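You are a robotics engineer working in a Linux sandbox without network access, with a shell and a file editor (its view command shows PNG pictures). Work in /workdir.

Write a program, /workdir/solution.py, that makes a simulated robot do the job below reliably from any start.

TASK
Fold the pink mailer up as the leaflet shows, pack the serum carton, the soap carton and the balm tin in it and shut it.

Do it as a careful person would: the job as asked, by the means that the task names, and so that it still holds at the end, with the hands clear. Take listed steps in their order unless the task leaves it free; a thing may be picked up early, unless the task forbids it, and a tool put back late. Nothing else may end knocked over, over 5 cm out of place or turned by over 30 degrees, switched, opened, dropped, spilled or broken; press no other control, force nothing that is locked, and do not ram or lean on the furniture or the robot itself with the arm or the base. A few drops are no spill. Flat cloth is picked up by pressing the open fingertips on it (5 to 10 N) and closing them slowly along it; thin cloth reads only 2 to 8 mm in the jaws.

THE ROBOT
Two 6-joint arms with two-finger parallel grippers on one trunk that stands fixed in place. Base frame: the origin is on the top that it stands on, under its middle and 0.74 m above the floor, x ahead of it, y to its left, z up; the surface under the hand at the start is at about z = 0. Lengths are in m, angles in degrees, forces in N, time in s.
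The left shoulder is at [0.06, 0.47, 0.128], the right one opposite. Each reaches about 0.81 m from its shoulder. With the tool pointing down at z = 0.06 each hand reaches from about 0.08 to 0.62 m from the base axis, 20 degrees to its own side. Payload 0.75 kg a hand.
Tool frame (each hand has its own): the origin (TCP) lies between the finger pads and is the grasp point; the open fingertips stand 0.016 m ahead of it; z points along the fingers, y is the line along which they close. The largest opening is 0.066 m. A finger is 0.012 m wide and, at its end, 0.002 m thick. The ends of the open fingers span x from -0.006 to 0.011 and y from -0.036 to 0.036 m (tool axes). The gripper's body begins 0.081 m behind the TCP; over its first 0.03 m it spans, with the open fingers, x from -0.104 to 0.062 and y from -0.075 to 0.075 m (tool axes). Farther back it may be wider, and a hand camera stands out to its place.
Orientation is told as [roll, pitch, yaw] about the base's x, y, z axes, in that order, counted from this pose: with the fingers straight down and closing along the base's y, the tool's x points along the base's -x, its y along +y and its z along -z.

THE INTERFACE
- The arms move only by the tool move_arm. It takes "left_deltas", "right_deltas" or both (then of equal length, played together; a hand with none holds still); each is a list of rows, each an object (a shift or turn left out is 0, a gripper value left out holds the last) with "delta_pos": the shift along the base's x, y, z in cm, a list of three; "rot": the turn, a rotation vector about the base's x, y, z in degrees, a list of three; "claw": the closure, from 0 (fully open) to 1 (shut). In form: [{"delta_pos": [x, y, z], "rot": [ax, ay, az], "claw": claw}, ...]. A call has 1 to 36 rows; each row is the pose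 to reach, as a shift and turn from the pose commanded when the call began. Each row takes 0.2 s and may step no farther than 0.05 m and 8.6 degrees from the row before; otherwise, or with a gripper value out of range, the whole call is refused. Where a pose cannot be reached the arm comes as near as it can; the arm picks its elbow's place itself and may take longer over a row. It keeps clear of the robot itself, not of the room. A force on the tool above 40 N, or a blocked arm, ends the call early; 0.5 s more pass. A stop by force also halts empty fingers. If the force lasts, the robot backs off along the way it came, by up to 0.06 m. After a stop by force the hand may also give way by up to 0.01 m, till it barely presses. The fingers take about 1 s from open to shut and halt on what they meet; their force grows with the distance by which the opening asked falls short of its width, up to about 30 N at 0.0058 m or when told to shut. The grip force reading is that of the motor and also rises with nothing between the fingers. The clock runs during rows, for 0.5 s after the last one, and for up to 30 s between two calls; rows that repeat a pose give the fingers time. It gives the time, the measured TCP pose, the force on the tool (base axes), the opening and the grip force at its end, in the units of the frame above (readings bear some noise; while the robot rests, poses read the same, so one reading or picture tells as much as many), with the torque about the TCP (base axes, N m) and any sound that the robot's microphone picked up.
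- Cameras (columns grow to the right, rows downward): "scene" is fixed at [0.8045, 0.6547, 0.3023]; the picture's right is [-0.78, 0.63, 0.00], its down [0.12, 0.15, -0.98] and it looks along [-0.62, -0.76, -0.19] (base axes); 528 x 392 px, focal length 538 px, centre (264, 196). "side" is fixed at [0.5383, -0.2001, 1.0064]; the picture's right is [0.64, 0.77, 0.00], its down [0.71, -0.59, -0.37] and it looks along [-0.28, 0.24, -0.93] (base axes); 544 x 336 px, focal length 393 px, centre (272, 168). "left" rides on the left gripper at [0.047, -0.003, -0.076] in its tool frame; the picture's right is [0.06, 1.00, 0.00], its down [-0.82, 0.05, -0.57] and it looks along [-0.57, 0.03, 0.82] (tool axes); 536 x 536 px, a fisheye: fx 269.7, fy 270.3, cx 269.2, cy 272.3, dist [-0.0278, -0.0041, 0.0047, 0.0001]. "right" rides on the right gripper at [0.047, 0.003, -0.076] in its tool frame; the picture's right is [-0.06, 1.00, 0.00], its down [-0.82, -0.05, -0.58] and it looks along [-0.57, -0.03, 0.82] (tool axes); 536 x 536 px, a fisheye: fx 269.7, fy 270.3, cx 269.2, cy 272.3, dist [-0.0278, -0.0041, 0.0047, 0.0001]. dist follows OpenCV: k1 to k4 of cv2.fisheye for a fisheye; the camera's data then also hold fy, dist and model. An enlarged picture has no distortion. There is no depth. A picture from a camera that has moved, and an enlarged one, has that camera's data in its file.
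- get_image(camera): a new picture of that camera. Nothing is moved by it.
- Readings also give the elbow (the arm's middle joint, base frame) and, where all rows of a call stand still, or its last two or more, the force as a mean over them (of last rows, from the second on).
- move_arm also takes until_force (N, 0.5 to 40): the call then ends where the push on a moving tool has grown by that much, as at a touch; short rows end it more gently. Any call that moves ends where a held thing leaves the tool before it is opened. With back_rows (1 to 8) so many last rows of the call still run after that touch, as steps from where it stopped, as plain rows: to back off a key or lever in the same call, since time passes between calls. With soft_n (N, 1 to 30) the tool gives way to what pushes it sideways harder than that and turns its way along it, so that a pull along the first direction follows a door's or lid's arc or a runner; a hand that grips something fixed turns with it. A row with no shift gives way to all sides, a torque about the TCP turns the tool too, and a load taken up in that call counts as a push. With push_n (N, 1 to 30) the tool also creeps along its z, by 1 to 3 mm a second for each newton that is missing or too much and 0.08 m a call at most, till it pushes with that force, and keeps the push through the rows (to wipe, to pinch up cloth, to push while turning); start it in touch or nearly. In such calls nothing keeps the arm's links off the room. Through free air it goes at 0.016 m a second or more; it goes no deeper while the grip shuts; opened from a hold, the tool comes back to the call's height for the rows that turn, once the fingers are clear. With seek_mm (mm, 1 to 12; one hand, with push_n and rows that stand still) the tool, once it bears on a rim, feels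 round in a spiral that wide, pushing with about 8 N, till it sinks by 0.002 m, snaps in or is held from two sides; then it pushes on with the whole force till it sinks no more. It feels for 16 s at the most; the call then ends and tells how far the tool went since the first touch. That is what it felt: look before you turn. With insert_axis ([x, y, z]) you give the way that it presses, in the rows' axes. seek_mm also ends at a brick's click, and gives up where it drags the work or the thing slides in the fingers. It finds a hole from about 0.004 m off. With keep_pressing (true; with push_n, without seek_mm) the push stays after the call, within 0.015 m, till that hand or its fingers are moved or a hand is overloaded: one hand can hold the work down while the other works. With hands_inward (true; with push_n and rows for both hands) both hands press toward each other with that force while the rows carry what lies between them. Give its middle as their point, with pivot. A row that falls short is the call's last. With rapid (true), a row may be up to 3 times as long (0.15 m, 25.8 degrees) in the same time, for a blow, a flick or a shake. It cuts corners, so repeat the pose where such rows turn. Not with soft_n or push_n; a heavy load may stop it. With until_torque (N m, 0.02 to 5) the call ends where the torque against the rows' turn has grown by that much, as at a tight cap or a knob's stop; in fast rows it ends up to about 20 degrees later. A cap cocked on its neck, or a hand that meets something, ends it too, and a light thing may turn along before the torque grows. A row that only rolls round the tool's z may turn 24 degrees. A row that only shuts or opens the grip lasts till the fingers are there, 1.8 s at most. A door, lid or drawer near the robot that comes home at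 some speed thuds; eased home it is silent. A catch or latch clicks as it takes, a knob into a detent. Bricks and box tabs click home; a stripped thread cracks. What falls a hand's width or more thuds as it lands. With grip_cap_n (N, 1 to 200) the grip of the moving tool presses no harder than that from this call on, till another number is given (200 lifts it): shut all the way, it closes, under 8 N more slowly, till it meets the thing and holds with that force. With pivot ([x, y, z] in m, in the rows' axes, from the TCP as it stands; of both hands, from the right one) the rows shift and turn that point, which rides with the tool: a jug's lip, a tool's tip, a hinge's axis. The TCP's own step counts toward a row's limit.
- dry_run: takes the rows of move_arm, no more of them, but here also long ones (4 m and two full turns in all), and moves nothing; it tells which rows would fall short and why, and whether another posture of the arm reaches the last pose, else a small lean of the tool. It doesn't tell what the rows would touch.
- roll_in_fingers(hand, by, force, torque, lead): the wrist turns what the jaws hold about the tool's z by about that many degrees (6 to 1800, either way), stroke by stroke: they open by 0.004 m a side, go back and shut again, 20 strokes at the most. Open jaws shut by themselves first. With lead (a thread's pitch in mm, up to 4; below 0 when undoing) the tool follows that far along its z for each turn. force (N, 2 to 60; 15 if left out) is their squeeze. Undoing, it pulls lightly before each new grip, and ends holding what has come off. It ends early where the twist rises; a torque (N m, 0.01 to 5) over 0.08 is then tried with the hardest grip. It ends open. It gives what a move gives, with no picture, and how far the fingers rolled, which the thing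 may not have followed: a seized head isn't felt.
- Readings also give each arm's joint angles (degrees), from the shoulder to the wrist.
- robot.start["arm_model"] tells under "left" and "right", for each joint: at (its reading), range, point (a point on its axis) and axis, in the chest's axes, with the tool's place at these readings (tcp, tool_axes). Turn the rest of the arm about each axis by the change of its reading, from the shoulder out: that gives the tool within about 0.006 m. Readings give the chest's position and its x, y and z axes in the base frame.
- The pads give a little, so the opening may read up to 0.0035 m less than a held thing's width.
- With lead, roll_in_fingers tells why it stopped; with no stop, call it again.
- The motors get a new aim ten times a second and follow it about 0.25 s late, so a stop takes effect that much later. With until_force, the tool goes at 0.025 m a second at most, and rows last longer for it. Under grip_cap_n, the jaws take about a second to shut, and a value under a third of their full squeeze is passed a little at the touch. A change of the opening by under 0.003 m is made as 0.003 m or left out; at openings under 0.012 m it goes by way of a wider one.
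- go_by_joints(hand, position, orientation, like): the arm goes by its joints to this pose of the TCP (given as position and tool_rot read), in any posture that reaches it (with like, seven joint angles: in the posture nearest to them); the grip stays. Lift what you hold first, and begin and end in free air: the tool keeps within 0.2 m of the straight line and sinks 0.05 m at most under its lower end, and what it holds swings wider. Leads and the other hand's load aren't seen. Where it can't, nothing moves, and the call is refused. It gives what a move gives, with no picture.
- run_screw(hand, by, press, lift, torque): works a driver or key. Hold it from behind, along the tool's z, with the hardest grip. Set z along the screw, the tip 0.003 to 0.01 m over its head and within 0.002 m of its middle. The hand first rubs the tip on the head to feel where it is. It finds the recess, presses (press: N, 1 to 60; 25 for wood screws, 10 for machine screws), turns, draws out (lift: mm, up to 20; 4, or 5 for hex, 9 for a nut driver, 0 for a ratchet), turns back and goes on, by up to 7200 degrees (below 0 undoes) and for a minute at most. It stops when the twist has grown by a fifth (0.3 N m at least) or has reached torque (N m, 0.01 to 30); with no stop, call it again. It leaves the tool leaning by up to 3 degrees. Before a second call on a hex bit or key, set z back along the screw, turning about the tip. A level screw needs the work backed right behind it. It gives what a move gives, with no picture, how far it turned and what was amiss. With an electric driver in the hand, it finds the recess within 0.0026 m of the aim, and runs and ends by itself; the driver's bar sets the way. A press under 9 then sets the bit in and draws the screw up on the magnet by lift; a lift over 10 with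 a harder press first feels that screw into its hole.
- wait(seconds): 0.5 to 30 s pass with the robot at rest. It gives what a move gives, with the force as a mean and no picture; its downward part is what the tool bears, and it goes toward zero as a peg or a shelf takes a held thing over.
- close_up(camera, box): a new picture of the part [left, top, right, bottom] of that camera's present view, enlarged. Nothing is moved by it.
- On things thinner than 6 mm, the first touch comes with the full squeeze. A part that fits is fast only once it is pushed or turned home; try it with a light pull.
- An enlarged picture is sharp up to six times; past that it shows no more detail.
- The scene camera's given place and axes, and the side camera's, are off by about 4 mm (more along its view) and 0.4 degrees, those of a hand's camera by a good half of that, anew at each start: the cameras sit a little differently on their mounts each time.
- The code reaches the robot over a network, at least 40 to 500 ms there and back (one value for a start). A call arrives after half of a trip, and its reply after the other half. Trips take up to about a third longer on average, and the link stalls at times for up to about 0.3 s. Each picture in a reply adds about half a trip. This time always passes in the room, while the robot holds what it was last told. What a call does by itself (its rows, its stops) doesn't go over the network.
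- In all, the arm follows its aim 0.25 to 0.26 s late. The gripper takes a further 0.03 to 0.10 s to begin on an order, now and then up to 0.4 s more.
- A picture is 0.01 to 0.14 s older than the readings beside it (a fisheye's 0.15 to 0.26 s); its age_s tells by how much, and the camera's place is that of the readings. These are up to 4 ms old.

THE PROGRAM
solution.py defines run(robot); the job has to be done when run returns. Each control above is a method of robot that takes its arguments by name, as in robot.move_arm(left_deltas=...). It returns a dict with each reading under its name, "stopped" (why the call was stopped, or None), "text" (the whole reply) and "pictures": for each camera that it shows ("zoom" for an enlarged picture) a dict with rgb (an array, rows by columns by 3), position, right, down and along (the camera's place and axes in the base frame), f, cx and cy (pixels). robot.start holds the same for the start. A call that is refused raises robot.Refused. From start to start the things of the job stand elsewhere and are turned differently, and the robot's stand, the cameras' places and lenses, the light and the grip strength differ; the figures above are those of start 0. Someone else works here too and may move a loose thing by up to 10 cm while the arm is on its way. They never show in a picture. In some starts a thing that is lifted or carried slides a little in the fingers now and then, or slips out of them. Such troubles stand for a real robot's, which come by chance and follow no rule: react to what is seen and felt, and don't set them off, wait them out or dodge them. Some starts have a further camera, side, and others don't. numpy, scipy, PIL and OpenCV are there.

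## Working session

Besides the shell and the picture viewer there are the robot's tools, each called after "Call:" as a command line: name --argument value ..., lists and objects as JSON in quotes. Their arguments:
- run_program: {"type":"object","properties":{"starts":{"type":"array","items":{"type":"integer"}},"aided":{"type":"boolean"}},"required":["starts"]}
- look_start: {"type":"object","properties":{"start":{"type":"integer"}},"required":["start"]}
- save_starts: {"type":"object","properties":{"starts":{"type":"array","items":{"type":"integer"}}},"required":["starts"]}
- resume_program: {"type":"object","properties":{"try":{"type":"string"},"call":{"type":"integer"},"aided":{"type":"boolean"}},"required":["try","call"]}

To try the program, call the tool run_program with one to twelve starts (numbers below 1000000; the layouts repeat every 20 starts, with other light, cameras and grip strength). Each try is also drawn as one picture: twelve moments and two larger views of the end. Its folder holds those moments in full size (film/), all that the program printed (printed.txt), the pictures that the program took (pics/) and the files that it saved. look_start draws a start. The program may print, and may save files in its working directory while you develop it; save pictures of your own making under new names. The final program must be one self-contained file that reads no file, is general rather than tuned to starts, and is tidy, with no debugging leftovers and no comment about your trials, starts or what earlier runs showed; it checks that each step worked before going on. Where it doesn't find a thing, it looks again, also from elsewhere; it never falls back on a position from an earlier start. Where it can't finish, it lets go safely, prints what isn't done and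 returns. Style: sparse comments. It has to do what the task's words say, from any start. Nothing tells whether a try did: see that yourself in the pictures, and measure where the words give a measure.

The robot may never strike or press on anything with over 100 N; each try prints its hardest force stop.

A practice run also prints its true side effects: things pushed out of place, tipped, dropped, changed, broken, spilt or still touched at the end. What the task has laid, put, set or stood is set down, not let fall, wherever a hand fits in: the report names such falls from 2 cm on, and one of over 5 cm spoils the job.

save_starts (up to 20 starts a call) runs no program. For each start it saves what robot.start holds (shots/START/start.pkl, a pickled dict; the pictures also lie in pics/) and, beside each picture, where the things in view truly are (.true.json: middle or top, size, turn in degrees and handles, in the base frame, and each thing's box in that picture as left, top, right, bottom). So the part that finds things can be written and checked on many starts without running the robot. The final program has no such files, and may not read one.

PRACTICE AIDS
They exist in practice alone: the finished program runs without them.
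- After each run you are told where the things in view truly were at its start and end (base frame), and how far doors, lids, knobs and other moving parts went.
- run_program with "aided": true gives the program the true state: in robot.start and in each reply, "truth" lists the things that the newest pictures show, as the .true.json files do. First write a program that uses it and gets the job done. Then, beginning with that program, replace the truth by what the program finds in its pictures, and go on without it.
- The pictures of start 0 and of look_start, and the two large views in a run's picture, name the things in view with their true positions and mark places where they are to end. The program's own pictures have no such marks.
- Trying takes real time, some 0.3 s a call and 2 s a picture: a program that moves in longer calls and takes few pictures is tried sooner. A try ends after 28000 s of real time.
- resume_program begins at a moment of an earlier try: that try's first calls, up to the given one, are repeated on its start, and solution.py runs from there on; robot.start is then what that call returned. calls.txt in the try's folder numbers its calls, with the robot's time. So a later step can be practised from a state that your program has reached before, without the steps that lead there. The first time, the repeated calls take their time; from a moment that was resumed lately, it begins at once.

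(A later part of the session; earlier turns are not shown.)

```bash
cd /workdir/dev; cat base.py kin.py rig.py
```

```text
import pickle, re, time
from typing import NamedTuple
import cv2
import numpy as np
from scipy import ndimage as ndi
from scipy.optimize import least_squares
from scipy.spatial.transform import Rotation

HANDS = ('left', 'right')
SIDE = {'left': 1, 'right': -1}
DOWN = np.diag([-1., 1., -1.])
UP = np.array([0., 0., 1.])


def vec(*a): return np.array(a, float)
def unit(v): return v / np.linalg.norm(v)
def sin(a): return np.sin(np.radians(a))
def cos(a): return np.cos(np.radians(a))
def atan(y, x): return np.degrees(np.arctan2(y, x))
def wrap(a): return (a + 180) % 360 - 180
def rv(v): return cv2.Rodrigues(np.radians(np.array(v, float)))[0]
def vr(R): return np.degrees(Rotation.from_matrix(R).as_rotvec())
def Rx(a): return np.array([[1, 0, 0], [0, cos(a), -sin(a)], [0, sin(a), cos(a)]])
def Ry(a): return np.array([[cos(a), 0, sin(a)], [0, 1, 0], [-sin(a), 0, cos(a)]])
def Rz(a): return np.array([[cos(a), -sin(a), 0], [sin(a), cos(a), 0], [0, 0, 1]])
def rpy(a): return Rz(a[2]) @ Ry(a[1]) @ Rx(a[0]) @ DOWN


def ori(heading, lean, spin=0):
    """Fingers leaning from straight down toward heading; with no spin they close level."""
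    return Rz(heading) @ Ry(-lean) @ Rz(spin) @ DOWN


# ---------------------------------------------------------------- arms (lengths in mm)

ELBOW = vec(59.55, 0, 300)
FORE, HAND = 300., 199.8
TIP = vec(3.5, 0, 16)   # between the fingertips, in the tool's frame
OPEN = 66.


class Stuck(Exception):
    pass


class Pose(NamedTuple):
    """A hand's state: the point between its fingertips, its axes, its opening and the force it bears on the work with."""
    at: np.ndarray
    axes: np.ndarray
    width: float = OPEN
    push: np.ndarray = np.zeros(3)

    @property
    def tool(self): return self.at - self.axes @ TIP, self.axes
    def but(self, **changes): return self._replace(**changes)
    def moved(self, by): return Pose(self.at + by, self.axes, self.width)
    def within(self, p, R): return Pose(p + R @ self.at, R @ self.axes, self.width, R @ self.push)

    def toward(self, to, t):
        return Pose(self.at + t * (to.at - self.at), rv(t * vr(to.axes @ self.axes.T)) @ self.axes,
                    self.width + t * (to.width - self.width), self.push + t * (to.push - self.push))


def divided(paths, now, step, turn):
    """Cuts the hands' paths into equally many short steps."""
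    poses = {h: [] for h in paths}
    for i in range(max(map(len, paths.values()))):
        to = {h: path[min(i, len(path) - 1)] for h, path in paths.items()}
        n = max(max(np.linalg.norm(to[h].at - now[h].at) / step, np.linalg.norm(vr(to[h].axes @ now[h].axes.T)) / turn)
                for h in paths)
        n = max(1, int(np.ceil(n - 1e-6)))
        for h in paths:
            poses[h] += [now[h].toward(to[h], k / n) for k in range(1, n + 1)]
        now = to
    return poses


def shoulder(h): return vec(60, 470 * SIDE[h], 128)


def chain(h, q):
    m, p = -SIDE[h], shoulder(h)
    R = Rz(m * q[0])
    axes = [m * UP, R[:, 1], R[:, 1]]
    R = R @ Ry(q[1])
    elbow = p + R @ ELBOW
    R = R @ Ry(q[2])
    wrist = elbow + R[:, 2] * FORE
    axes.append(m * R[:, 2])
    R = R @ Rz(m * q[3])
    axes.append(R[:, 1])
    R = R @ Ry(q[4]) @ Rz(m * q[5])
    axes.append(m * R[:, 2])
    return wrist + R[:, 2] * HAND, R, np.array([p, p, elbow, elbow, wrist, wrist]), np.array(axes)


def fk(h, q): return chain(h, q)[:2]


def ik(h, p, R):
    m, upper, bend = -SIDE[h], np.linalg.norm(ELBOW), atan(ELBOW[0], ELBOW[2])
    w = p - R[:, 2] * HAND - shoulder(h)
    a, r = atan(w[1], w[0]), np.hypot(w[0], w[1])
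    e = np.degrees(np.arccos(np.clip((w @ w - upper ** 2 - FORE ** 2) / (2 * upper * FORE), -1, 1)))
    s = atan(r, w[2]) - atan(FORE * sin(e), upper + FORE * cos(e))
    W = (Rz(a) @ Ry(s + e)).T @ R
    return vec(m * a, s - bend, e + bend, m * atan(W[1, 2], W[0, 2]),
               atan(np.hypot(W[0, 2], W[1, 2]), W[2, 2]), m * atan(W[2, 1], -W[2, 0]))


def margin(h, pose):
    """Degrees left before the pose runs into a joint limit, a stretched arm or a straight wrist."""
    q = ik(h, *pose.tool)
    return min(q[2] - 22, 170 - q[2], 66 - q[1], q[1] + 100, 122 - q[4], q[4] - 12, 168 - abs(q[5]), 150 - abs(q[3]))


def reachable(h, pose):
    """The pose itself or, high enough up, the nearest one within the arm's stretch."""
    for pull in range(0, 41 if pose.at[2] > 75 else 1, 4):
        near = pose.but(at=pose.at + pull * unit((shoulder(h) - pose.at) * [1, 1, 0]))
        if margin(h, near) > -3:
            return near
    raise Stuck('the %s hand cannot reach %s' % (h, pose.at.round()))


def droop(h, q, push=np.zeros(3)):
    """Each joint's sag under the arm's weight and its push, and half the width of its friction band."""
    p, R, P, A = chain(h, q)
    masses = [((P[1] + P[2]) / 2, .8, 2), ((P[2] + P[4]) / 2, .75, 3), (P[4] + R @ [-20, 0, 100], .8, 6)]
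    load = vec(*[sum(np.cross(c - P[j], -.0098 * m * UP) @ A[j] for c, m, n in masses if j < n) for j in range(6)])
    pushed = (np.cross(p + R @ TIP - P, push / 1000) * A).sum(1)
    return (load * [.25, .155, .195, .55, .4, .5] - pushed * [.8, .3, .35, .9, .45, 3],
            vec(.26, .2, .55, .2, .12, .35) + abs(load) * [0, .07, 0, .2, .4, 0])


class Arm:
    def __init__(self, name):
        self.name = name
        self.offset = np.zeros(6)   # true joint angles less their readings
        self.mount = np.zeros(6)    # the hand camera's shift and turn on its mount
        self.way = np.zeros(6)      # which way each joint last moved, -1 to 1
        self.trim = np.zeros(6)
        self.low = 0.               # how much lower than reckoned its fingertips are
        self.sent = self.aim = None
        self.lost = False           # after a stop, the commanded pose is known only roughly


class Rig:
    """Moves both fingertip points to true poses, making up for joint offsets, sag and friction."""

    def __init__(self, robot):
        self.robot, self.reply = robot, robot.start
        self.arms = {h: Arm(h) for h in HANDS}
        self.sliding, self.heard = True, 0
        self.fixed = {name: self.camera(picture, name) for name, picture in robot.start.get('pictures', {}).items() if name not in HANDS}
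        for h in HANDS:
            self.resync(h)

    def call(self, name, **args):
        reply = getattr(self.robot, name)(**args)
        if 'left_position' in reply:
            self.reply = reply
        self.heard += reply['text'].count('click')
        return reply

    def read(self, h):
        return 1000 * vec(*self.reply[h + '_position']), rpy(self.reply[h + '_tool_rot'])

    def joints(self, h): return ik(h, *self.read(h))
    def width(self, h): return 1000 * self.reply[h + '_grip_width']
    def force(self, h): return vec(*self.reply[h + '_wrist_force'])

    def pose(self, h):
        p, R = fk(h, self.joints(h) + self.arms[h].offset)
        return Pose(p + R @ TIP - self.arms[h].low * UP, R, self.width(h))

    def wanted(self, h, to): return ik(h, *to.moved(self.arms[h].low * UP).tool) - self.arms[h].offset

    def resync(self, h):
        arm = self.arms[h]
        width = arm.aim.width if arm.aim else OPEN
        arm.sent, arm.aim, arm.trim = Pose(*self.read(h), width), self.pose(h).but(width=width), np.zeros(6)

    def jump(self, h, to):
        """Goes through free air by the joints, which also makes the commanded pose known."""
        arm = self.arms[h]
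        at, turn = fk(h, self.wanted(h, to))
        angles = Rotation.from_matrix(turn @ DOWN).as_euler('xyz', degrees=True)
        self.call('go_by_joints', hand=h, position=(at / 1000).tolist(), orientation=angles.tolist())
        arm.sent, arm.aim = Pose(at, turn, arm.aim.width), Pose(to.at, to.axes, arm.aim.width)
        arm.trim, arm.lost = np.zeros(6), False

    def send(self, rows, **options):
        """Plays the commanded poses; goes on where card merely slipped from between the fingers."""
        while rows:
            rows = divided(rows, {h: self.arms[h].sent for h in rows}, 48, 8.4)
            deltas, done = {}, min(36, *map(len, rows.values()))
            for h, poses in rows.items():
                p0, R0 = self.arms[h].sent[:2]
                deltas[h + '_deltas'] = [{'delta_pos': ((to.at - p0) / 10).tolist(), 'rot': vr(to.axes @ R0.T).tolist(),
                                          'claw': float(np.clip(1 - to.width / OPEN, 0, 1))} for to in poses[:done]]
                self.arms[h].sent = poses[done - 1]
            reply = self.call('move_arm', **deltas, **options)
            if reply['stopped'] or re.search('measured one|out of reach', reply['text']):
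                for arm in self.arms.values():
                    arm.lost = True
                slipped = re.search(r'row (\d+) .*left the tool', reply['stopped'] or '')
                if not (slipped and self.sliding):
                    for h in HANDS:
                        self.resync(h)
                    raise Stuck(reply['stopped'] or 'a hand fell short of its aim')
                count, done = max(map(len, rows.values())), max(min(int(slipped[1]), done) - 1, 0)
                for h, arm in self.arms.items():
                    rows.setdefault(h, [arm.sent] * count)
                    arm.sent = Pose(*self.read(h), rows[h][done].width)
            rows = {h: poses[done:] for h, poses in rows.items() if poses[done:]}

    def go(self, step=25., turn=6., hold=0, lead=.9, **paths):
        """The hands pass the poses of their paths together; lead is the share of the joints' friction made up for."""
        rows, steps = {}, divided(paths, {h: self.arms[h].aim for h in paths}, step, turn)
        for h, poses in {h: [reachable(h, to) for to in poses] for h, poses in steps.items()}.items():
            arm, last, rows[h] = self.arms[h], self.joints(h), []
            still = all(np.allclose(to.at, arm.aim.at) and np.allclose(to.axes, arm.aim.axes) for to in poses)
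            for to in poses:
                q = self.wanted(h, to)
                if not still:
                    arm.way, last = np.clip(arm.way + (q - last) / .12, -1, 1), q
                rows[h].append(self.command(h, to, lead))
            rows[h] += rows[h][-1:] * hold
            arm.aim = poses[-1]
        self.send(rows)

    def command(self, h, to, lead=.9):
        arm, q = self.arms[h], self.wanted(h, to)
        sag, band = droop(h, q, to.push)
        return Pose(*fk(h, q - sag + arm.way * band * lead + arm.trim), to.width)

    def travel(self, step=35., hold=0, **paths):
        """Like go, but the hands turn the way round that their joints allow."""
        for h in paths:
            if self.arms[h].lost:
                self.jump(h, reachable(h, self.pose(h).moved(10 * UP)))
        fine, now = {h: [] for h in paths}, {h: self.arms[h].aim for h in paths}
        for i in range(max(map(len, paths.values()))):
            to = {h: path[min(i, len(path) - 1)] for h, path in paths.items()}
            ends = {h: [ik(h, *pose.tool) for pose in (now[h], to[h])] for h in paths}
            n = max(max(np.linalg.norm(to[h].at - now[h].at) / step, abs(b - a).max() / 7) for h, (a, b) in ends.items())
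            for h, (a, b) in ends.items():
                for t in np.linspace(0, 1, int(n) + 2)[1:]:
                    pose = now[h].toward(to[h], t)
                    fine[h].append(pose.but(axes=fk(h, a + t * (b - a))[1]) if abs(a - b)[[3, 5]].max() > 60 else pose)
            now = to
        for h in paths:
            self.arms[h].trim = np.zeros(6)
        self.go(step=45, turn=8, hold=hold, **fine)

    def miss(self, h): return self.pose(h).at - self.arms[h].aim.at

    def settle(self, *hands, tolerance=.8, tries=3):
        """Works the last few millimetres off in free air."""
        for _ in range(tries):
            rows = {}
            for h in hands:
                arm = self.arms[h]
                if np.linalg.norm(self.miss(h)) > tolerance:
                    error = self.wanted(h, arm.aim) - self.joints(h)
                    error[abs(error) < [.04, .04, .05, .15, .1, .5]] = 0
                    onward = error * arm.way > .8 * abs(error)
                    arm.trim = np.clip(arm.trim + error * np.where(onward, 1, .4), -1, 1)
                    arm.way = np.where(error != 0, np.sign(error), arm.way)
                    rows[h] = [self.command(h, arm.aim)]
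            if rows:
                self.send(rows)

    def camera(self, picture, name):
        """The picture with its camera's place in mm, corrected for a hand's calibration."""
        view = dict(picture, position=1000 * picture['position'], axes=np.c_[picture['right'], picture['down'], picture['along']])
        view['axes'] = Rotation.from_matrix(view['axes']).as_matrix()
        view['name'] = name
        if name in HANDS:
            p, R = self.read(name)
            view['joints'] = self.joints(name)
            view['seat'] = R.T @ (view['position'] - p), R.T @ view['axes']
            view['position'], view['axes'] = seated(view, self.arms[name].offset, self.arms[name].mount)
        return view

    def look(self, name):
        return self.camera(self.call('get_image', camera=name)['pictures'][name], name)

    def zoom(self, name, centre, half):
        """An enlarged picture by a fixed camera of what lies this far round a point."""
        view = self.fixed[name]
        size = vec(*view['rgb'].shape[1::-1])
        reach = size * np.clip(half * view['f'] / ((centre - view['position']) @ view['axes'][:, 2]) / size[1], 1 / 12, 1 / 2)
        middle = np.clip(project(view, centre), reach, size - reach)
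        reply = self.call('close_up', camera=name, box=[*map(float, middle - reach), *map(float, middle + reach)])
        return self.camera(reply['pictures']['zoom'], name)


def seated(view, offset, mount):
    p, R = fk(view['name'], view['joints'] + offset)
    return p + R @ (view['seat'][0] + mount[:3]), R @ rv(mount[3:]) @ view['seat'][1]
```

```bash
cd /workdir/dev; cat model.py vision.py calib.py; cat ../mk; cat LIB
```

```text
# ---------------------------------------------------------------- the mailer
# Its frame: the middle of its floor, u toward the front wall, v to the left of that, z up.

CARD = 3.


def both_sides(points): return vec(*points, *[(u, -v) for u, v in points[::-1]])


def blank():
    """Panels by name: (parent, hinge point, hinge axis, outline on the flat blank)."""
    ear = vec((62.3, 94.5), (62.3, 146.3), (66.3, 150.3), (102.4, 150.3), (115.6, 125.8), (118.2, 94.5))
    wing = vec((-122.8, 87.8), (-123.6, 94.6), (-126.4, 102.6), (-133.2, 112.6), (-142, 120.6), (-154, 128.6),
               (-171.6, 138.8), (-209.6, 138.8), (-227.2, 87.8))
    inner = both_sides([(165.5, 56.4), (225.2, 53.6), (225.2, 42.4), (228, 40.6), (228, 21.8), (225.2, 20)])[:, ::-1]
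    panels = {
        'floor': (None, None, None, both_sides([(59, 98), (-59, 98)])),
        'front': ('floor', (59, 0), (0, -1), both_sides([(109.6, 2), (114.5, 9), (120.3, 10.7), (120.3, 95), (59, 95)])),
        'back': ('floor', (-59, 0), (0, 1), both_sides([(-59, 95), (-119.7, 95)])),
        'lid': ('back', (-119.7, 0), (0, 1), both_sides([(-119.7, 87.8), (-234, 87.8)])),
        'tuck': ('lid', (-234, 0), (0, 1),
                 both_sides([(-234, 82.4), (-269, 82.4), (-277, 81), (-283.3, 76.5), (-287.7, 70), (-289.2, 62)]))}
    for s in (1, -1):
        panels['front ear', s] = 'front', (0, 94.5 * s), (s, 0), ear * [1, s]
        panels['back ear', s] = 'back', (0, 94.5 * s), (s, 0), ear * [-1, s]
        panels['outer', s] = 'floor', (0, 98 * s), (s, 0), both_sides([(98 * s, 60.4), (159.5 * s, 60.4)])[:, ::-1]
        panels['top', s] = ('outer', s), (0, 159.5 * s), (s, 0), both_sides([(159.5 * s, 56.6), (165.5 * s, 56.4)])[:, ::-1]
        panels['inner', s] = ('top', s), (0, 165.5 * s), (s, 0), inner * [1, s]
        panels['wing', s] = 'lid', (0, 87.8 * s), (s, 0), wing * [1, s]
    return panels


PANELS = blank()
SLOTS = [vec((18.4, 89.7), (43.6, 89.7), (43.6, 94.5), (18.4, 94.5)) * [a, b] for a in (1, -1) for b in (1, -1)]


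def placed(place):
    """The mailer's frame from (x, y, heading)."""
    return vec(place[0], place[1], 0), Rz(place[2])


def frames(angles, floor=(np.zeros(3), np.eye(3))):
    out = {'floor': floor}
    for name, (parent, point, axis, _) in PANELS.items():
        if parent:
            (p, R), hinge, turn = out[parent], vec(*point, CARD / 2), rv(vec(*axis, 0) * angles.get(name, 0.))
            out[name] = p + R @ (hinge - turn @ hinge), R @ turn
    return out


# ---------------------------------------------------------------- seeing

def project(view, points):
    x, y, z = np.moveaxis((points - view['position']) @ view['axes'], -1, 0)
    if view.get('model') == 'fisheye':
        r = np.hypot(x, y) + 1e-9
        t = np.arctan2(r, z)
        s = t * np.polyval([*view['dist'][::-1], 1], t * t) / r
    else:
        s = 1 / np.maximum(z, 1.)
    return np.stack([view['cx'] + view['f'] * x * s, view['cy'] + view.get('fy', view['f']) * y * s], -1)


def rays(view, pixels):
    x, y = (pixels[..., 0] - view['cx']) / view['f'], (pixels[..., 1] - view['cy']) / view.get('fy', view['f'])
    z = np.ones_like(x)
    if view.get('model') == 'fisheye':
        t = r = np.hypot(x, y) + 1e-9
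        for _ in range(5):
            t = r / np.polyval([*view['dist'][::-1], 1], t * t)
        x, y, z = x / r * np.sin(t), y / r * np.sin(t), np.cos(t)
    d = np.stack([x, y, z], -1) @ view['axes'].T
    return d / np.linalg.norm(d, axis=-1, keepdims=True)


def sample(image, pixels, outside=np.nan):
    return ndi.map_coordinates(image, [pixels[..., 1] - .5, pixels[..., 0] - .5], order=1, cval=outside)


def shifted(view, change):
    return dict(view, position=view['position'] + change[:3], axes=rv(change[3:6]) @ view['axes'])


def develop(view):
    """Adds maps of pinkness (0 on grey, 1 on the mailer) and of brightness (1 on the table)."""
    if 'pink' not in view:
        rgb = cv2.GaussianBlur(view['rgb'].astype(np.float32), (0, 0), .7) + 6
        red, blue, light = np.log(rgb[..., 0] / rgb[..., 1]), np.log(rgb[..., 2] / rgb[..., 1]), rgb.mean(2)
        lit = light > .6 * np.percentile(light, 85)
        grey = lit & (red < np.percentile(red[lit], 5) + .2)
        red, blue = red - np.median(red[grey]), blue - np.median(blue[grey])
        view['pink'] = np.clip((red + 2 * np.minimum(blue, 0)) / .4, 0, 1.3)
        view['light'] = light / np.percentile(light[lit], 60)
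    return view


def flat_blank(scale):
    mask = np.zeros((int(640 * scale),) * 2, np.float32)
    for *_, outline in PANELS.values():
        cv2.fillPoly(mask, [np.round(((outline[:, ::-1] + 320) * scale - .5) * 16).astype(np.int32)], 1, shift=4)
    return mask


def rim_points():
    mask, points, normals = flat_blank(2), [], []
    def solid(p): return mask[int((p[0] + 320) * 2), int((p[1] + 320) * 2)] > 0
    for *_, outline in PANELS.values():
        for a, b in zip(outline, np.roll(outline, -1, 0)):
            along = unit(b - a)
            for s in np.arange(3, np.linalg.norm(b - a) - 2, 5):
                for n in (along[::-1] * [1, -1], along[::-1] * [-1, 1]):
                    p = a + s * along
                    if solid(p - 1.5 * n) and not solid(p + 1.5 * n) and not solid(p + 7 * n):
                        points.append((*p, CARD))
                        normals.append((*n, 0))
    return vec(*points), vec(*normals)


RIM, RIM_NORMALS = rim_points()


def spot_blank(views):
    """Slides the blank's shape over the table as the views show it; gives its place and how much of it is seen."""
    cell = 5
    x, y = np.meshgrid(np.arange(-250, 800, cell), np.arange(-700, 700, cell), indexing='ij')
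    table = np.stack([x + cell / 2, y + cell / 2, 0 * x + CARD], -1)
    votes = np.zeros(x.shape, np.float32)
    for view in map(develop, views):
        at = project(view, table)
        pink, light = sample(view['pink'], at, 0), sample(view['light'], at, 0)
        votes += np.where(light < .35, 0, np.where(pink > .5, 1, np.where(light > .6, -1, 0))) * (x > -30)
    shape, best = flat_blank(1 / cell), (-np.inf, None)
    shape -= .5 * (cv2.dilate(shape, np.ones((9, 9))) - shape)
    for heading in range(-180, 180, 3):
        turned = cv2.warpAffine(shape, cv2.getRotationMatrix2D((63.5, 63.5), heading, 1), shape.shape)
        score = cv2.matchTemplate(votes, turned, cv2.TM_CCORR)
        i, j = np.unravel_index(score.argmax(), score.shape)
        if score[i, j] > best[0]:
            best = score[i, j], vec(x[i, j] + 320, y[i, j] + 320, heading)
    return best[1], best[0] / shape.clip(0).sum()


def fit_view(view, place, reach=(26, 18, 12, 7, 4, 3)):
    """Finds where the camera stands relative to the flat blank, from the blank's rim."""
    develop(view)
    p, R = placed(place)
    points, outward = p + RIM @ R.T, RIM_NORMALS @ R.T
    change, rows = np.zeros(6), np.arange(len(points))
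    for wide in reach:
        now = shifted(view, change)
        at = project(now, points)
        normal = (project(now, points + np.cross(outward, UP)) - at)[:, ::-1] * [1, -1]
        normal *= np.sign(((project(now, points + outward) - at) * normal).sum(1, keepdims=True))
        normal /= np.linalg.norm(normal, axis=1, keepdims=True) + 1e-9
        steps = np.arange(-wide - 3, wide + 3.01, .5)
        line = at[:, None] + normal[:, None] * steps[:, None]
        pink, light = sample(view['pink'], line), sample(view['light'], line, 0)
        drop = np.nan_to_num((pink * light.clip(0, .5) * 2)[:, :-4] - (pink * light.clip(0, .5) * 2)[:, 4:])
        k = drop[:, 4:-4].argmax(1) + 4
        a, b, c = drop[rows, k - 1], drop[rows, k], drop[rows, k + 1]
        good = (b > .22) & (light[rows, k + 8] > .55 * light[rows, k - 4]) & (light[rows, k - 4] > .3)
        if good.sum() < 30:
            return None
        target = at + normal * (steps[k + 2] + np.clip(.25 * (a - c) / np.minimum(a - 2 * b + c, -1e-6), -.5, .5))[:, None]
        fit = least_squares(lambda x: np.r_[((project(shifted(view, x), points[good]) - target[good]) * normal[good]).sum(1),
                                            x[:3] / 60, x[3:] / 10], change, loss='cauchy', f_scale=wide / 6)
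        change = fit.x
    close = abs(fit.fun[:-6]) < .8
    if close.sum() < 45 or close.mean() < .6:
        return None
    found = shifted(view, change)
    spread = np.linalg.inv(fit.jac.T @ fit.jac) * .7 ** 2 + np.diag([.4] * 3 + [.08] * 3) ** 2
    return dict(view=view, position=R.T @ (found['position'] - p), axes=R.T @ found['axes'],
                weight=np.linalg.inv(np.linalg.cholesky(spread)), count=close.sum())


def solve_offsets(sights, place):
    """The mailer's place, and each arm's joint offsets and camera seat, that best explain the sights."""
    prior = np.tile([2, 1.5, 2, 4, 3, 2] + [2] * 3 + [.25] * 3, 2)

    def errors(x):
        (p, R), out = placed(x[:3]), [x[3:] / prior]
        for sight in sights:
            view = sight['view']
            if view['name'] in HANDS:
                own = x[3:].reshape(2, 12)[HANDS.index(view['name'])]
                at, axes = seated(view, own[:6], own[6:])
                out.append(sight['weight'] @ np.r_[p + R @ sight['position'] - at, vr(R @ sight['axes'] @ axes.T)])
            else:
                out.append(np.r_[(p + R @ sight['position'] - view['position']) / 5, vr(R @ sight['axes'] @ view['axes'].T) / .4])
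        return np.concatenate(out)
    fit = least_squares(errors, np.r_[place, np.zeros(24)], loss='soft_l1', f_scale=2)
    return fit.x[:3], fit.x[3:].reshape(2, 12), np.sqrt(np.mean(fit.fun ** 2))


PARK = {h: Pose(vec(300, 400 * SIDE[h], 200), ori(-60 * SIDE[h], 0)) for h in HANDS}


def survey_poses(h, place):
    """Tool poses that show the blank from many sides."""
    p, R = placed(place)
    home, poses = atan(*(p - shoulder(h))[1::-1]), []
    for heading, lean, spin, away, u, v in ((0, 10, 0, 200, -30, 0), (50, 35, -40, 170, -20, 20), (0, 35, 80, 150, -30, -30),
                                            (-50, 35, 40, 170, 0, 0), (0, 30, -80, 130, 0, 60), (0, 0, -130, 150, 0, 20),
                                            (0, 45, 0, 130, -20, 50), (0, 0, 60, 120, -10, 40)):
        turn = ori(home + heading * SIDE[h], lean, spin * SIDE[h])
        at = p + R @ [u, v * SIDE[h], 0] - turn @ [-.12 * away, 0, away]
        at[0] = max(at[0], 215)
        while margin(h, Pose(at, turn)) < 8 and np.linalg.norm((at - shoulder(h))[:2]) > 350:
            at[:2] += 10 * unit((shoulder(h) - at)[:2])
        if margin(h, Pose(at, turn)) > 0:
            poses.append(Pose(at, turn))
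    return poses


def calibrate(rig):
    for h in HANDS:
        rig.jump(h, PARK[h])
    scene = rig.look('scene')
    place, seen = spot_blank([scene])
    sights = []
    for h in ('right', 'left'):
        for pose in survey_poses(h, place):
            rig.travel(hold=3, **{h: [pose]})
            view = rig.look(h)
            known = any(s['view']['name'] == h for s in sights)
            sight = fit_view(view, place if known else spot_blank([view])[0])
            if sight:
                sights.append(sight)
                place, own, rms = solve_offsets(sights, place)
                for name, values in zip(HANDS, own):
                    rig.arms[name].offset, rig.arms[name].mount = values[:6], values[6:]
                    rig.arms[name].aim = rig.pose(name)
        rig.travel(**{h: [PARK[h]]})
    print('calibrated', len(sights), place.round(1), round(rms, 2))
    return place


#!/bin/bash
# usage: mk 'dev_run args' ['run globs', step]
cd /workdir/dev; cat $(cat LIB) > ../solution.py
if [ -n "$2" ]; then python3 -c "
import base64,glob,pickle,sys
out=[]
for pat in '$2'.split():
    f=sorted(glob.glob('/workdir/runs/'+pat))[-1]; d=pickle.load(open(f+'/dev.pkl','rb')); S=d['marks']['$3']
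    if 't' not in S: r=[e['reply'] for e in d['log'][:S['calls']-d['base']] if 'right_position' in e['reply']][-1]; S['t']=r['t']; S['p']=r['right_position']
    for v in S['fixed'].values(): v['rgb']=v['rgb'][...,:0]; v.pop('pink',0); v.pop('light',0)
    out.append(S); print(f,'resume at call',S['calls'],file=sys.stderr)
print('import base64\nSTATES=pickle.loads(base64.b64decode(%r))'%base64.b64encode(pickle.dumps(out)))" >> ../solution.py; fi
echo "def run(robot): dev_run(robot,$1)" >> ../solution.py; python3 -m py_compile ../solution.py; date
base.py kin.py rig.py model.py vision.py calib.py job.py plan.py devx.py
```

```bash
cd /workdir/dev; cat job.py
```

```text
# ---------------------------------------------------------------- handling

FOLD_PLACE, PACK_PLACE = vec(279, -128, 4), vec(236, -14, 0)
BOX = {'front': 90, 'back': 90, **{(name, s): 90 for name in ('front ear', 'back ear', 'outer', 'top', 'inner') for s in (1, -1)}}


def other(h): return HANDS[h == 'left']
def along(z, x): return np.c_[x, np.cross(z, x), z]
def inward(h, lean, spin=90): return ori(-90 * SIDE[h], lean, spin * SIDE[h])


def by_lower_tip(point, axes, width=OPEN, push=np.zeros(3)):
    """The pose that brings the lower of the two fingertips to this point."""
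    return Pose(point + axes[:, 1] * np.sign(axes[2, 1]) * width / 2, axes, width, push)


def on_panel(pose, panel, **angles):
    """Carries a pose on the flat blank along with a panel of the erected box."""
    return pose.within(*frames({**BOX, **angles})[panel])


class Hands:
    """Moves given in the mailer's frame."""

    def __init__(self, rig, place):
        self.rig, self.place, self.angles = rig, place, {}

    def world(self, paths): return {h: [to.within(*placed(self.place)) for to in path] for h, path in paths.items()}

    def local(self, pose):
        p, R = placed(self.place)
        return pose.within(-R.T @ p, R.T)

    def aim(self, h): return self.local(self.rig.arms[h].aim)
    def pose(self, h): return self.local(self.rig.pose(h))
    def go(self, step=25., turn=6., hold=0, lead=.9, **paths): self.rig.go(step, turn, hold, lead, **self.world(paths))
    def travel(self, hold=0, **paths): self.rig.travel(hold=hold, **self.world(paths))

    def rise(self, h, z):
        now = self.aim(h)
        if now.at[2] < z - 1:
            self.go(**{h: [now.moved(4 * UP), now.moved(max(z - now.at[2], 4) * UP)]})

    def against(self, h, path, share=.7, **options):
        """Takes this hand along the path while the other, which holds the mailer, bears against its push."""
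        holder = self.aim(other(h))
        bearing = [holder.but(push=holder.push * UP - share * to.push * [1, 1, 0]) for to in path]
        self.go(**options, **{h: path, other(h): bearing})

    def land(self, h, to, start=70):
        """Comes down on what lies at this pose, and learns the fingertips' height from the touch."""
        self.travel(**{h: [to.moved(start * UP)]})
        self.go(step=15, **{h: [to.moved(14 * UP), to.moved(7 * UP)]})
        self.rig.settle(h, tries=2)
        self.go(step=2.5, **{h: [to.moved(-UP), to.moved(-UP).but(push=-3 * UP)]})
        arm = self.rig.arms[h]
        arm.low = np.clip(arm.low + self.pose(h).at[2] - to.at[2], -6, 6)

    def pin(self, h, to, force, start):
        """Holds the mailer down with the fingertips."""
        self.land(h, to.moved((CARD + 5 * abs(to.axes[2, 0]) + 2 * abs(to.axes[2, 1])) * UP), start)
        arm = self.rig.arms[h]
        arm.aim, arm.way, arm.trim = self.rig.pose(h).but(width=to.width), np.zeros(6), np.zeros(6)
        self.go(**{h: [self.aim(h).but(push=-force * UP)]})

    def drag(self, hands, to):
        """Slides the mailer, which these hands hold, to another place; it arrives as they ease off."""
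        grips, paths = {h: self.aim(h) for h in hands}, {}
        for h, grip in grips.items():
            way = [grip.within(*placed(self.place + t * (to - self.place))) for t in (0, .02, .3, .6, .9, 1)]
            paths[h] = [b.but(push=grip.push + share * (1 - grip.push[2]) * unit(b.at - a.at + 1e-9))
                        for a, b, share in zip(way, way[1:], (.2, .35, .35, .35, .25))]
        self.rig.go(12, 3, **paths)
        self.place = to
        self.go(hold=1, **{h: [grip.but(push=share * grip.push) for share in (.6, .3, 0)] for h, grip in grips.items()})

    def lift(self, h, hinge, out, length, angle, force):
        """Raises a flat panel by the friction of one fingertip on its edge, till the crease takes a set."""
        axes = ori(atan(-out[1], -out[0]), 8, -90 if out[1] < 0 else 90)
        def at(a, r, force=0., width=42):
            way = out * cos(a) + UP * sin(a)
            return by_lower_tip(hinge + r * way, axes, width, -force * way)
        beside = at(0, length + 3, width=54)
        self.land(h, beside, 80)
        self.go(step=1.4, **{h: [beside.moved(3 * UP), beside.moved(.2 * UP)]})
        self.go(hold=2, **{h: [self.aim(h).but(width=42)]})
        catch = [self.aim(h).but(push=-f * out - UP) for f in (force / 3, force * 2 / 3, force)]
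        self.against(h, catch)
        self.against(h, [at(a, length - 3, force) for a in np.r_[2:angle + 1:4]], lead=0)
        self.against(h, [at(angle, length), at(angle - 4, length + 14)], step=6)

    def fold(self, h, hinge, out, length, axes, width, angle, force, wait=0):
        """Gets a fingertip under a raised panel and pushes it over."""
        def at(a, r, force=0.):
            normal = UP * cos(a) - out * sin(a)
            return by_lower_tip(hinge + r * (out * cos(a) + UP * sin(a)) + 1.5 * (UP - normal), axes, width, force * normal)
        self.travel(**{h: [at(45, length + 45)]})
        self.go(step=15, **{h: [at(8, length + 18)]})
        self.against(h, [at(a, length - 13, force * np.clip(a / 25 - 1, 0, 1)) for a in np.linspace(10, angle, 19)], step=8, hold=3)
        if wait:
            self.rig.call('wait', seconds=wait)
        self.against(h, [at(a, length - 13) for a in np.linspace(angle, 75, 8)] + [at(70, length + 20)], step=10)

    # The ears

    def sweep_front_ear(self, h):
        """Pushes the ear round its upright hinge, low down, so that the wall stays where it is."""
        s = SIDE[h]
        def at(a, force=0.):
            way, normal = vec(-sin(a), s * cos(a), 0), vec(-cos(a), -s * sin(a), 0)
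            axes = ori(-s * np.interp(a, [40, 120], [135, 90]), 38, 90 * s)
            return Pose(vec(60, 94.5 * s, 16) + 44 * way - 4 * normal, axes, 0, force * normal)
        self.travel(**{h: [at(-80).moved(70 * UP)]})
        self.go(step=12, **{h: [at(a, 2 * (a > -30)) for a in np.r_[-80:131:10]]})
        self.go(step=15, **{h: [at(a) for a in (110, 85, 60, 40)] + [at(40).moved(65 * UP)]})

    def crease_front_ear(self, h):
        """Brings the ear on round with one finger and pinches it against the wall."""
        s = SIDE[h]
        axes, hinge = inward(h, 10 if s < 0 else 18, 0), vec(60, 94.5 * s, 40)
        def at(a): return Pose(hinge + 40 * vec(-sin(a), s * cos(a), 0) + [OPEN / 2, 0, 0], axes)
        self.travel(**{h: [at(25).moved(45 * UP)]})
        self.go(step=12, **{h: [at(a) for a in np.r_[25:131:15]]})
        self.go(step=5, hold=8, **{h: [Pose(hinge + [-2, -35 * s, 0], axes, 0)]})
        self.go(step=5, **{h: [at(135)]})
        self.go(step=12, **{h: [at(a) for a in (115, 95, 75)]})

    def on_back_ear(self, angle, spot, width=0, press=0):
        up, out = vec(-cos(angle), 0, sin(angle)), vec(sin(angle), 0, cos(angle))
        axes = ori(180, np.interp(angle, [0, 20, 70, 93], [-64, -38, 6, 33]), 180)
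        return Pose(vec(-59, -94.5, 1.5) + spot[0] * up + spot[1] * out, axes, width, -press * UP)

    def take_back_ear(self, angle, spot):
        grip = self.on_back_ear(angle, spot, 24)
        if np.linalg.norm(self.aim('right').at - grip.at) > 45:
            self.travel(right=[grip.moved(80 * UP), grip.moved(45 * UP)])
        self.go(step=12, right=[grip])
        self.rig.settle('right')
        self.go(hold=4, right=[grip.but(width=0)])

    def crease_back_wall(self, spot=(7, 44)):
        """Swings the wall up by its ear, gripped so near the hinge that pressing down holds the mailer in place."""
        self.take_back_ear(0, spot)
        self.go(step=4, turn=4, right=[self.on_back_ear(a, spot, 0, 12) for a in range(0, 71, 5)], hold=3)
        self.go(step=5, turn=5, right=[self.on_back_ear(a, spot, 0, (a - 35) / 4) for a in range(70, 34, -5)])
        self.go(hold=2, right=[self.on_back_ear(35, spot, 24)])

    def raise_back_wall(self, angle, spot=(31, 31)):
        self.take_back_ear(angle, spot)
        self.go(step=4, turn=4, right=[self.on_back_ear(a, spot, 0, 10) for a in np.linspace(angle, 93, 15)])

    def leave_back_ear(self):
        self.go(hold=2, right=[self.aim('right').but(push=0 * UP), self.aim('right').but(width=22, push=0 * UP)])
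        self.go(right=[self.aim('right').moved(vec(30, 0, 50))])

    # The side walls

    def on_side(self, h, finger, outer, top, inner, r, lean, width, force):
        """The inward (finger = 1) or outward (-1) fingertip on the inner wall, r from its crease."""
        s = SIDE[h]
        def way(a): return vec(0, s * cos(a), sin(a))
        total = outer + top + inner
        tip = vec(8, 98 * s, 1.5) + 61.5 * way(outer) + 6 * way(outer + top) + r * way(total) + 1.5 * way(total - 90)
        return Pose(tip - finger * way(180 - lean) * width / 2, inward(h, lean), width, force * way(total + 90))

    def along_side(self, h, finger, *stages, hold=0):
        stages, path = vec(*stages), []
        for a, b in zip(stages, stages[1:]):
            n = int(max(abs(b - a)[:3].max() / 7, abs(b - a)[3] / 8, abs(b - a)[6] / 4, 1))
            path += [self.on_side(h, finger, *(a + t * (b - a))) for t in np.linspace(0, 1, n + 1)[1:]]
        self.against(h, path, .8, step=12, hold=hold)

    def raise_side(self, h):
        """Gets a finger under the lifted inner wall and pushes it up until the outer wall stands."""
        start = 0, 0, 9, 66, 35, 40, 0
        self.travel(**{h: [self.on_side(h, -1, *start).moved(60 * UP)]})
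        self.go(step=15, **{h: [self.on_side(h, -1, *start)]})
        self.along_side(h, -1, start, (0, 0, 11, 42, 35, 40, 0), (0, 10, 25, 42, 35, 40, 2.5), (90, 10, 25, 42, 35, 40, 2.5))
        self.along_side(h, -1, (90, 10, 25, 42, 35, 40, 0), (25, 5, 20, 42, 35, OPEN, 0))

    def crease_top(self, h):
        """Pushes so near the wall's two creases that the outer one has to give."""
        def at(outer, top, inner, force, lean=35): return outer, top, inner, 9, lean, OPEN, force
        self.go(step=10, **{h: [self.on_side(h, -1, *at(25, 5, 20, 0))]})
        self.rig.settle(h, tries=2)
        self.along_side(h, -1, at(25, 5, 20, 0), at(90, 5, 20, 3))
        self.along_side(h, -1, at(90, 5, 20, 3), at(90, 10, 25, 13), at(90, 50, 25, 14))
        self.along_side(h, -1, at(90, 50, 25, 14), at(90, 100, 25, 15, 20), hold=12)
        self.along_side(h, -1, at(90, 100, 25, 15, 20), at(88, 60, 20, 2), at(32, 48, 15, 0))
        self.go(**{h: [self.aim(h).moved(vec(0, 25 * SIDE[h], 45)), self.aim(h).moved(vec(0, 60 * SIDE[h], 70))]})

    def astride(self, h, width, z, down=0., v=95):
        return Pose(vec(8, SIDE[h] * v, z), inward(h, 0), width, -down * UP)

    def roll_side(self, h):
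        """One finger stands the outer wall up, the other rolls the inner wall down over the ears."""
        s = SIDE[h]
        def at(a, r=48, lean=48, width=50, force=3.):
            normal = vec(0, -s * sin(a), cos(a))
            tip = vec(8, s * (98 + r * cos(a)), 1.5 + r * sin(a)) - 1.5 * normal
            return by_lower_tip(tip, inward(h, lean), width, force * normal)
        def squeezing(width, z, down): return self.astride(h, width, z, down, 99.5 - max(width, 9) / 2)
        near = at(42, force=0).moved(vec(0, 55 * s, 0))
        self.travel(**{h: [near.moved(90 * UP), near]})
        self.go(step=10, **{h: [at(42, force=1)]})
        self.go(step=8, **{h: [at(a) for a in range(48, 91, 6)]})
        self.go(step=6, **{h: [at(90, 38, 35, 58, 2)]})
        self.along_side(h, 1, (90, 72, 20, 40, 35, 58, 3), (90, 92, 25, 40, 14, 48, 4), (90, 95, 40, 40, 0, 38, 4))
        self.go(step=4, hold=2, **{h: [squeezing(38, 15, 3)]})
        self.go(hold=3, **{h: [squeezing(w, 13, 5) for w in (34, 30, 26, 22, 18, 14, 10, 5, 0)]})

    def leave_side(self, h):
        """Eases the pinch so that the tabs drop into their slots."""
        self.go(hold=4, **{h: [self.astride(h, 12, 13, 4)]})
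        self.go(hold=1, **{h: [self.astride(h, 24, 13)]})
        self.go(**{h: [self.astride(h, 24, 85)]})

    def seat_side(self, h):
        """Presses on the inner edge of the wall's top, which drives the tabs home."""
        def at(z, force=0.): return Pose(vec(14, 91 * SIDE[h], z), Ry(12) @ inward(h, 0, 180), 0, -force * UP)
        self.travel(**{h: [at(90)]})
        self.go(step=5, **{h: [at(72)]})
        self.rig.settle(h)
        self.go(step=3, hold=2, **{h: [at(65, f) for f in (0, 5, 10, 15, 20)]})
        self.go(**{h: [at(66), at(90)]})

    def take_side(self, h):
        self.travel(**{h: [self.astride(h, 26, 85)]})
        self.go(step=12, **{h: [self.astride(h, 26, 30)]})
        self.rig.settle(h)
        self.go(hold=4, **{h: [self.astride(h, 0, 30)]})
        self.go(**{h: [self.astride(h, 0, 30, 6)]})

    def let_side_go(self, h):
        self.go(hold=3, **{h: [self.aim(h).but(push=0 * UP), self.aim(h).but(width=24, push=0 * UP)]})
        self.rise(h, 90)

    # The lid

    def on_tuck(self, h, angle, width=0, down=0., back=0.):
        s = SIDE[h]
        axes = along(vec(cos(35), -s * sin(35), 0), vec(sin(35), s * cos(35), 0))
        return on_panel(Pose(vec(-250, 10 * s, 1.5) - back * axes[:, 2], axes, width), 'tuck', tuck=angle).but(push=-down * UP)

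    def take_tuck(self, h, angle):
        self.travel(**{h: [self.on_tuck(h, angle, 40, back=130), self.on_tuck(h, angle, 40, back=70)]})
        self.go(step=15, **{h: [self.on_tuck(h, angle, 40)]})
        self.rig.settle(h)
        self.go(hold=5, **{h: [self.on_tuck(h, angle)]})

    def crease_tuck(self, h):
        self.go(hold=2, **{h: [self.on_tuck(h, a, 0, 8) for a in range(0, 106, 5)]})
        self.go(**{h: [self.on_tuck(h, a, 0, 8) for a in range(100, 54, -5)]})

    def leave_tuck(self, h, angle):
        self.go(hold=2, **{h: [self.on_tuck(h, angle), self.on_tuck(h, angle, 24)]})
        self.go(**{h: [self.on_tuck(h, angle, 24, back=110)]})

    def on_wing(self, h, angle, force=0.):
        s, width = SIDE[h], 4 + 40 * max(sin(angle), 0)
        at = vec(40 * sin(angle) - 59.5 - width / 2, s * (89 + 40 * cos(angle)), 119)
        return Pose(at, ori(-87 * s, 68), width, force * vec(max(cos(angle), 0), -s * sin(angle), 0))

    def pinch_wing(self, h):
        """Brings the wing round with one finger and pinches it against the lid."""
        start = self.on_wing(h, -45)
        self.travel(**{h: [start.moved(vec(30, 95 * SIDE[h], 50)), start.moved(vec(0, 45 * SIDE[h], 5)), start]})
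        self.rig.settle(h, tries=2)
        self.against(h, [self.on_wing(h, a, np.interp(a, [-10, 15], [0, 2.5])) for a in range(-41, 156, 7)], step=8)
        self.against(h, [self.on_wing(h, 180).moved(vec(4, 0, 0)).but(width=0)], hold=5)

    def leave_wing(self, h):
        path = [self.on_wing(h, a) for a in range(165, 74, -10)]
        self.go(step=8, **{h: path + [path[-1].moved(vec(0, 60 * SIDE[h], 25))]})

    def shut_lid(self):
        """One finger bends the tuck under and the other brings the lid down, with the left hand behind the box."""
        def spot(panel, u, tuck, lid, force, off=0.):
            return on_panel(Pose(vec(u, 15, -off), DOWN, 0, force * UP), panel, tuck=tuck, lid=lid)

        def held(tip, finger, slope, width, push):
            return Pose(tip - finger * width / 2 * vec(cos(slope), 0, -sin(slope)), Ry(slope) @ ori(90, 15), width, push)

        def bending(tuck, off=0.):
            front = spot('tuck', -263, tuck, 0, np.interp(tuck, [55, 105], [0, 5]), off)
            return held(front.at, 1, np.interp(tuck, [60, 107], [-5, -22]), np.interp(tuck, [60, 107], [46, 35]), front.push)

        def corner(lid):
            front = spot('tuck', -263, 107, lid, 5)
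            rear = spot('lid', np.interp(lid, [0, 50], [-216, -203]), 107, lid, min(lid / 10, 3))
            way = front.at - rear.at
            return held(front.at, 1, atan(-way[2], way[0]), np.linalg.norm(way), front.push + rear.push)

        def pressing(lid, slope, width, force, off=0.):
            rear = spot('lid', -203, 90, lid, force, off)
            return held(rear.at, -1, slope, width, rear.push)

        def both(path, hold=0):
            self.go(step=6, hold=hold, right=path, left=[stop.but(push=vec(max(.2 * to.push[2] - to.push[0], 0), 0, 0)) for to in path])

        stop = Pose(vec(-63, 30, 45), ori(-45, 72), 0)
        self.travel(left=[stop.moved(vec(-30, 160, 80)), stop.moved(vec(-25, 30, 15)), stop.moved(vec(-6, 0, 0))],
                    right=[bending(40, 25).moved(vec(0, -150, 40)), bending(40, 25), bending(40, 4)])
        self.rig.settle(*HANDS)
        both([bending(t) for t in range(44, 108, 7)])
        both([corner(a) for a in range(2, 69, 3)])
        both([pressing(68, 24, 48, 4), pressing(69, 20, OPEN, 4)], 1)
        both([pressing(a, np.interp(a, [70, 85], [18, 0]), OPEN, 5) for a in range(71, 91, 2)] + [pressing(90, 0, OPEN, 9)], 10)
        both([pressing(90, 0, OPEN, 0), pressing(90, 0, OPEN, 0, 20)])
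        self.go(left=[stop.moved(vec(-25, 30, 10)), stop.moved(vec(-45, 140, 60))])
```

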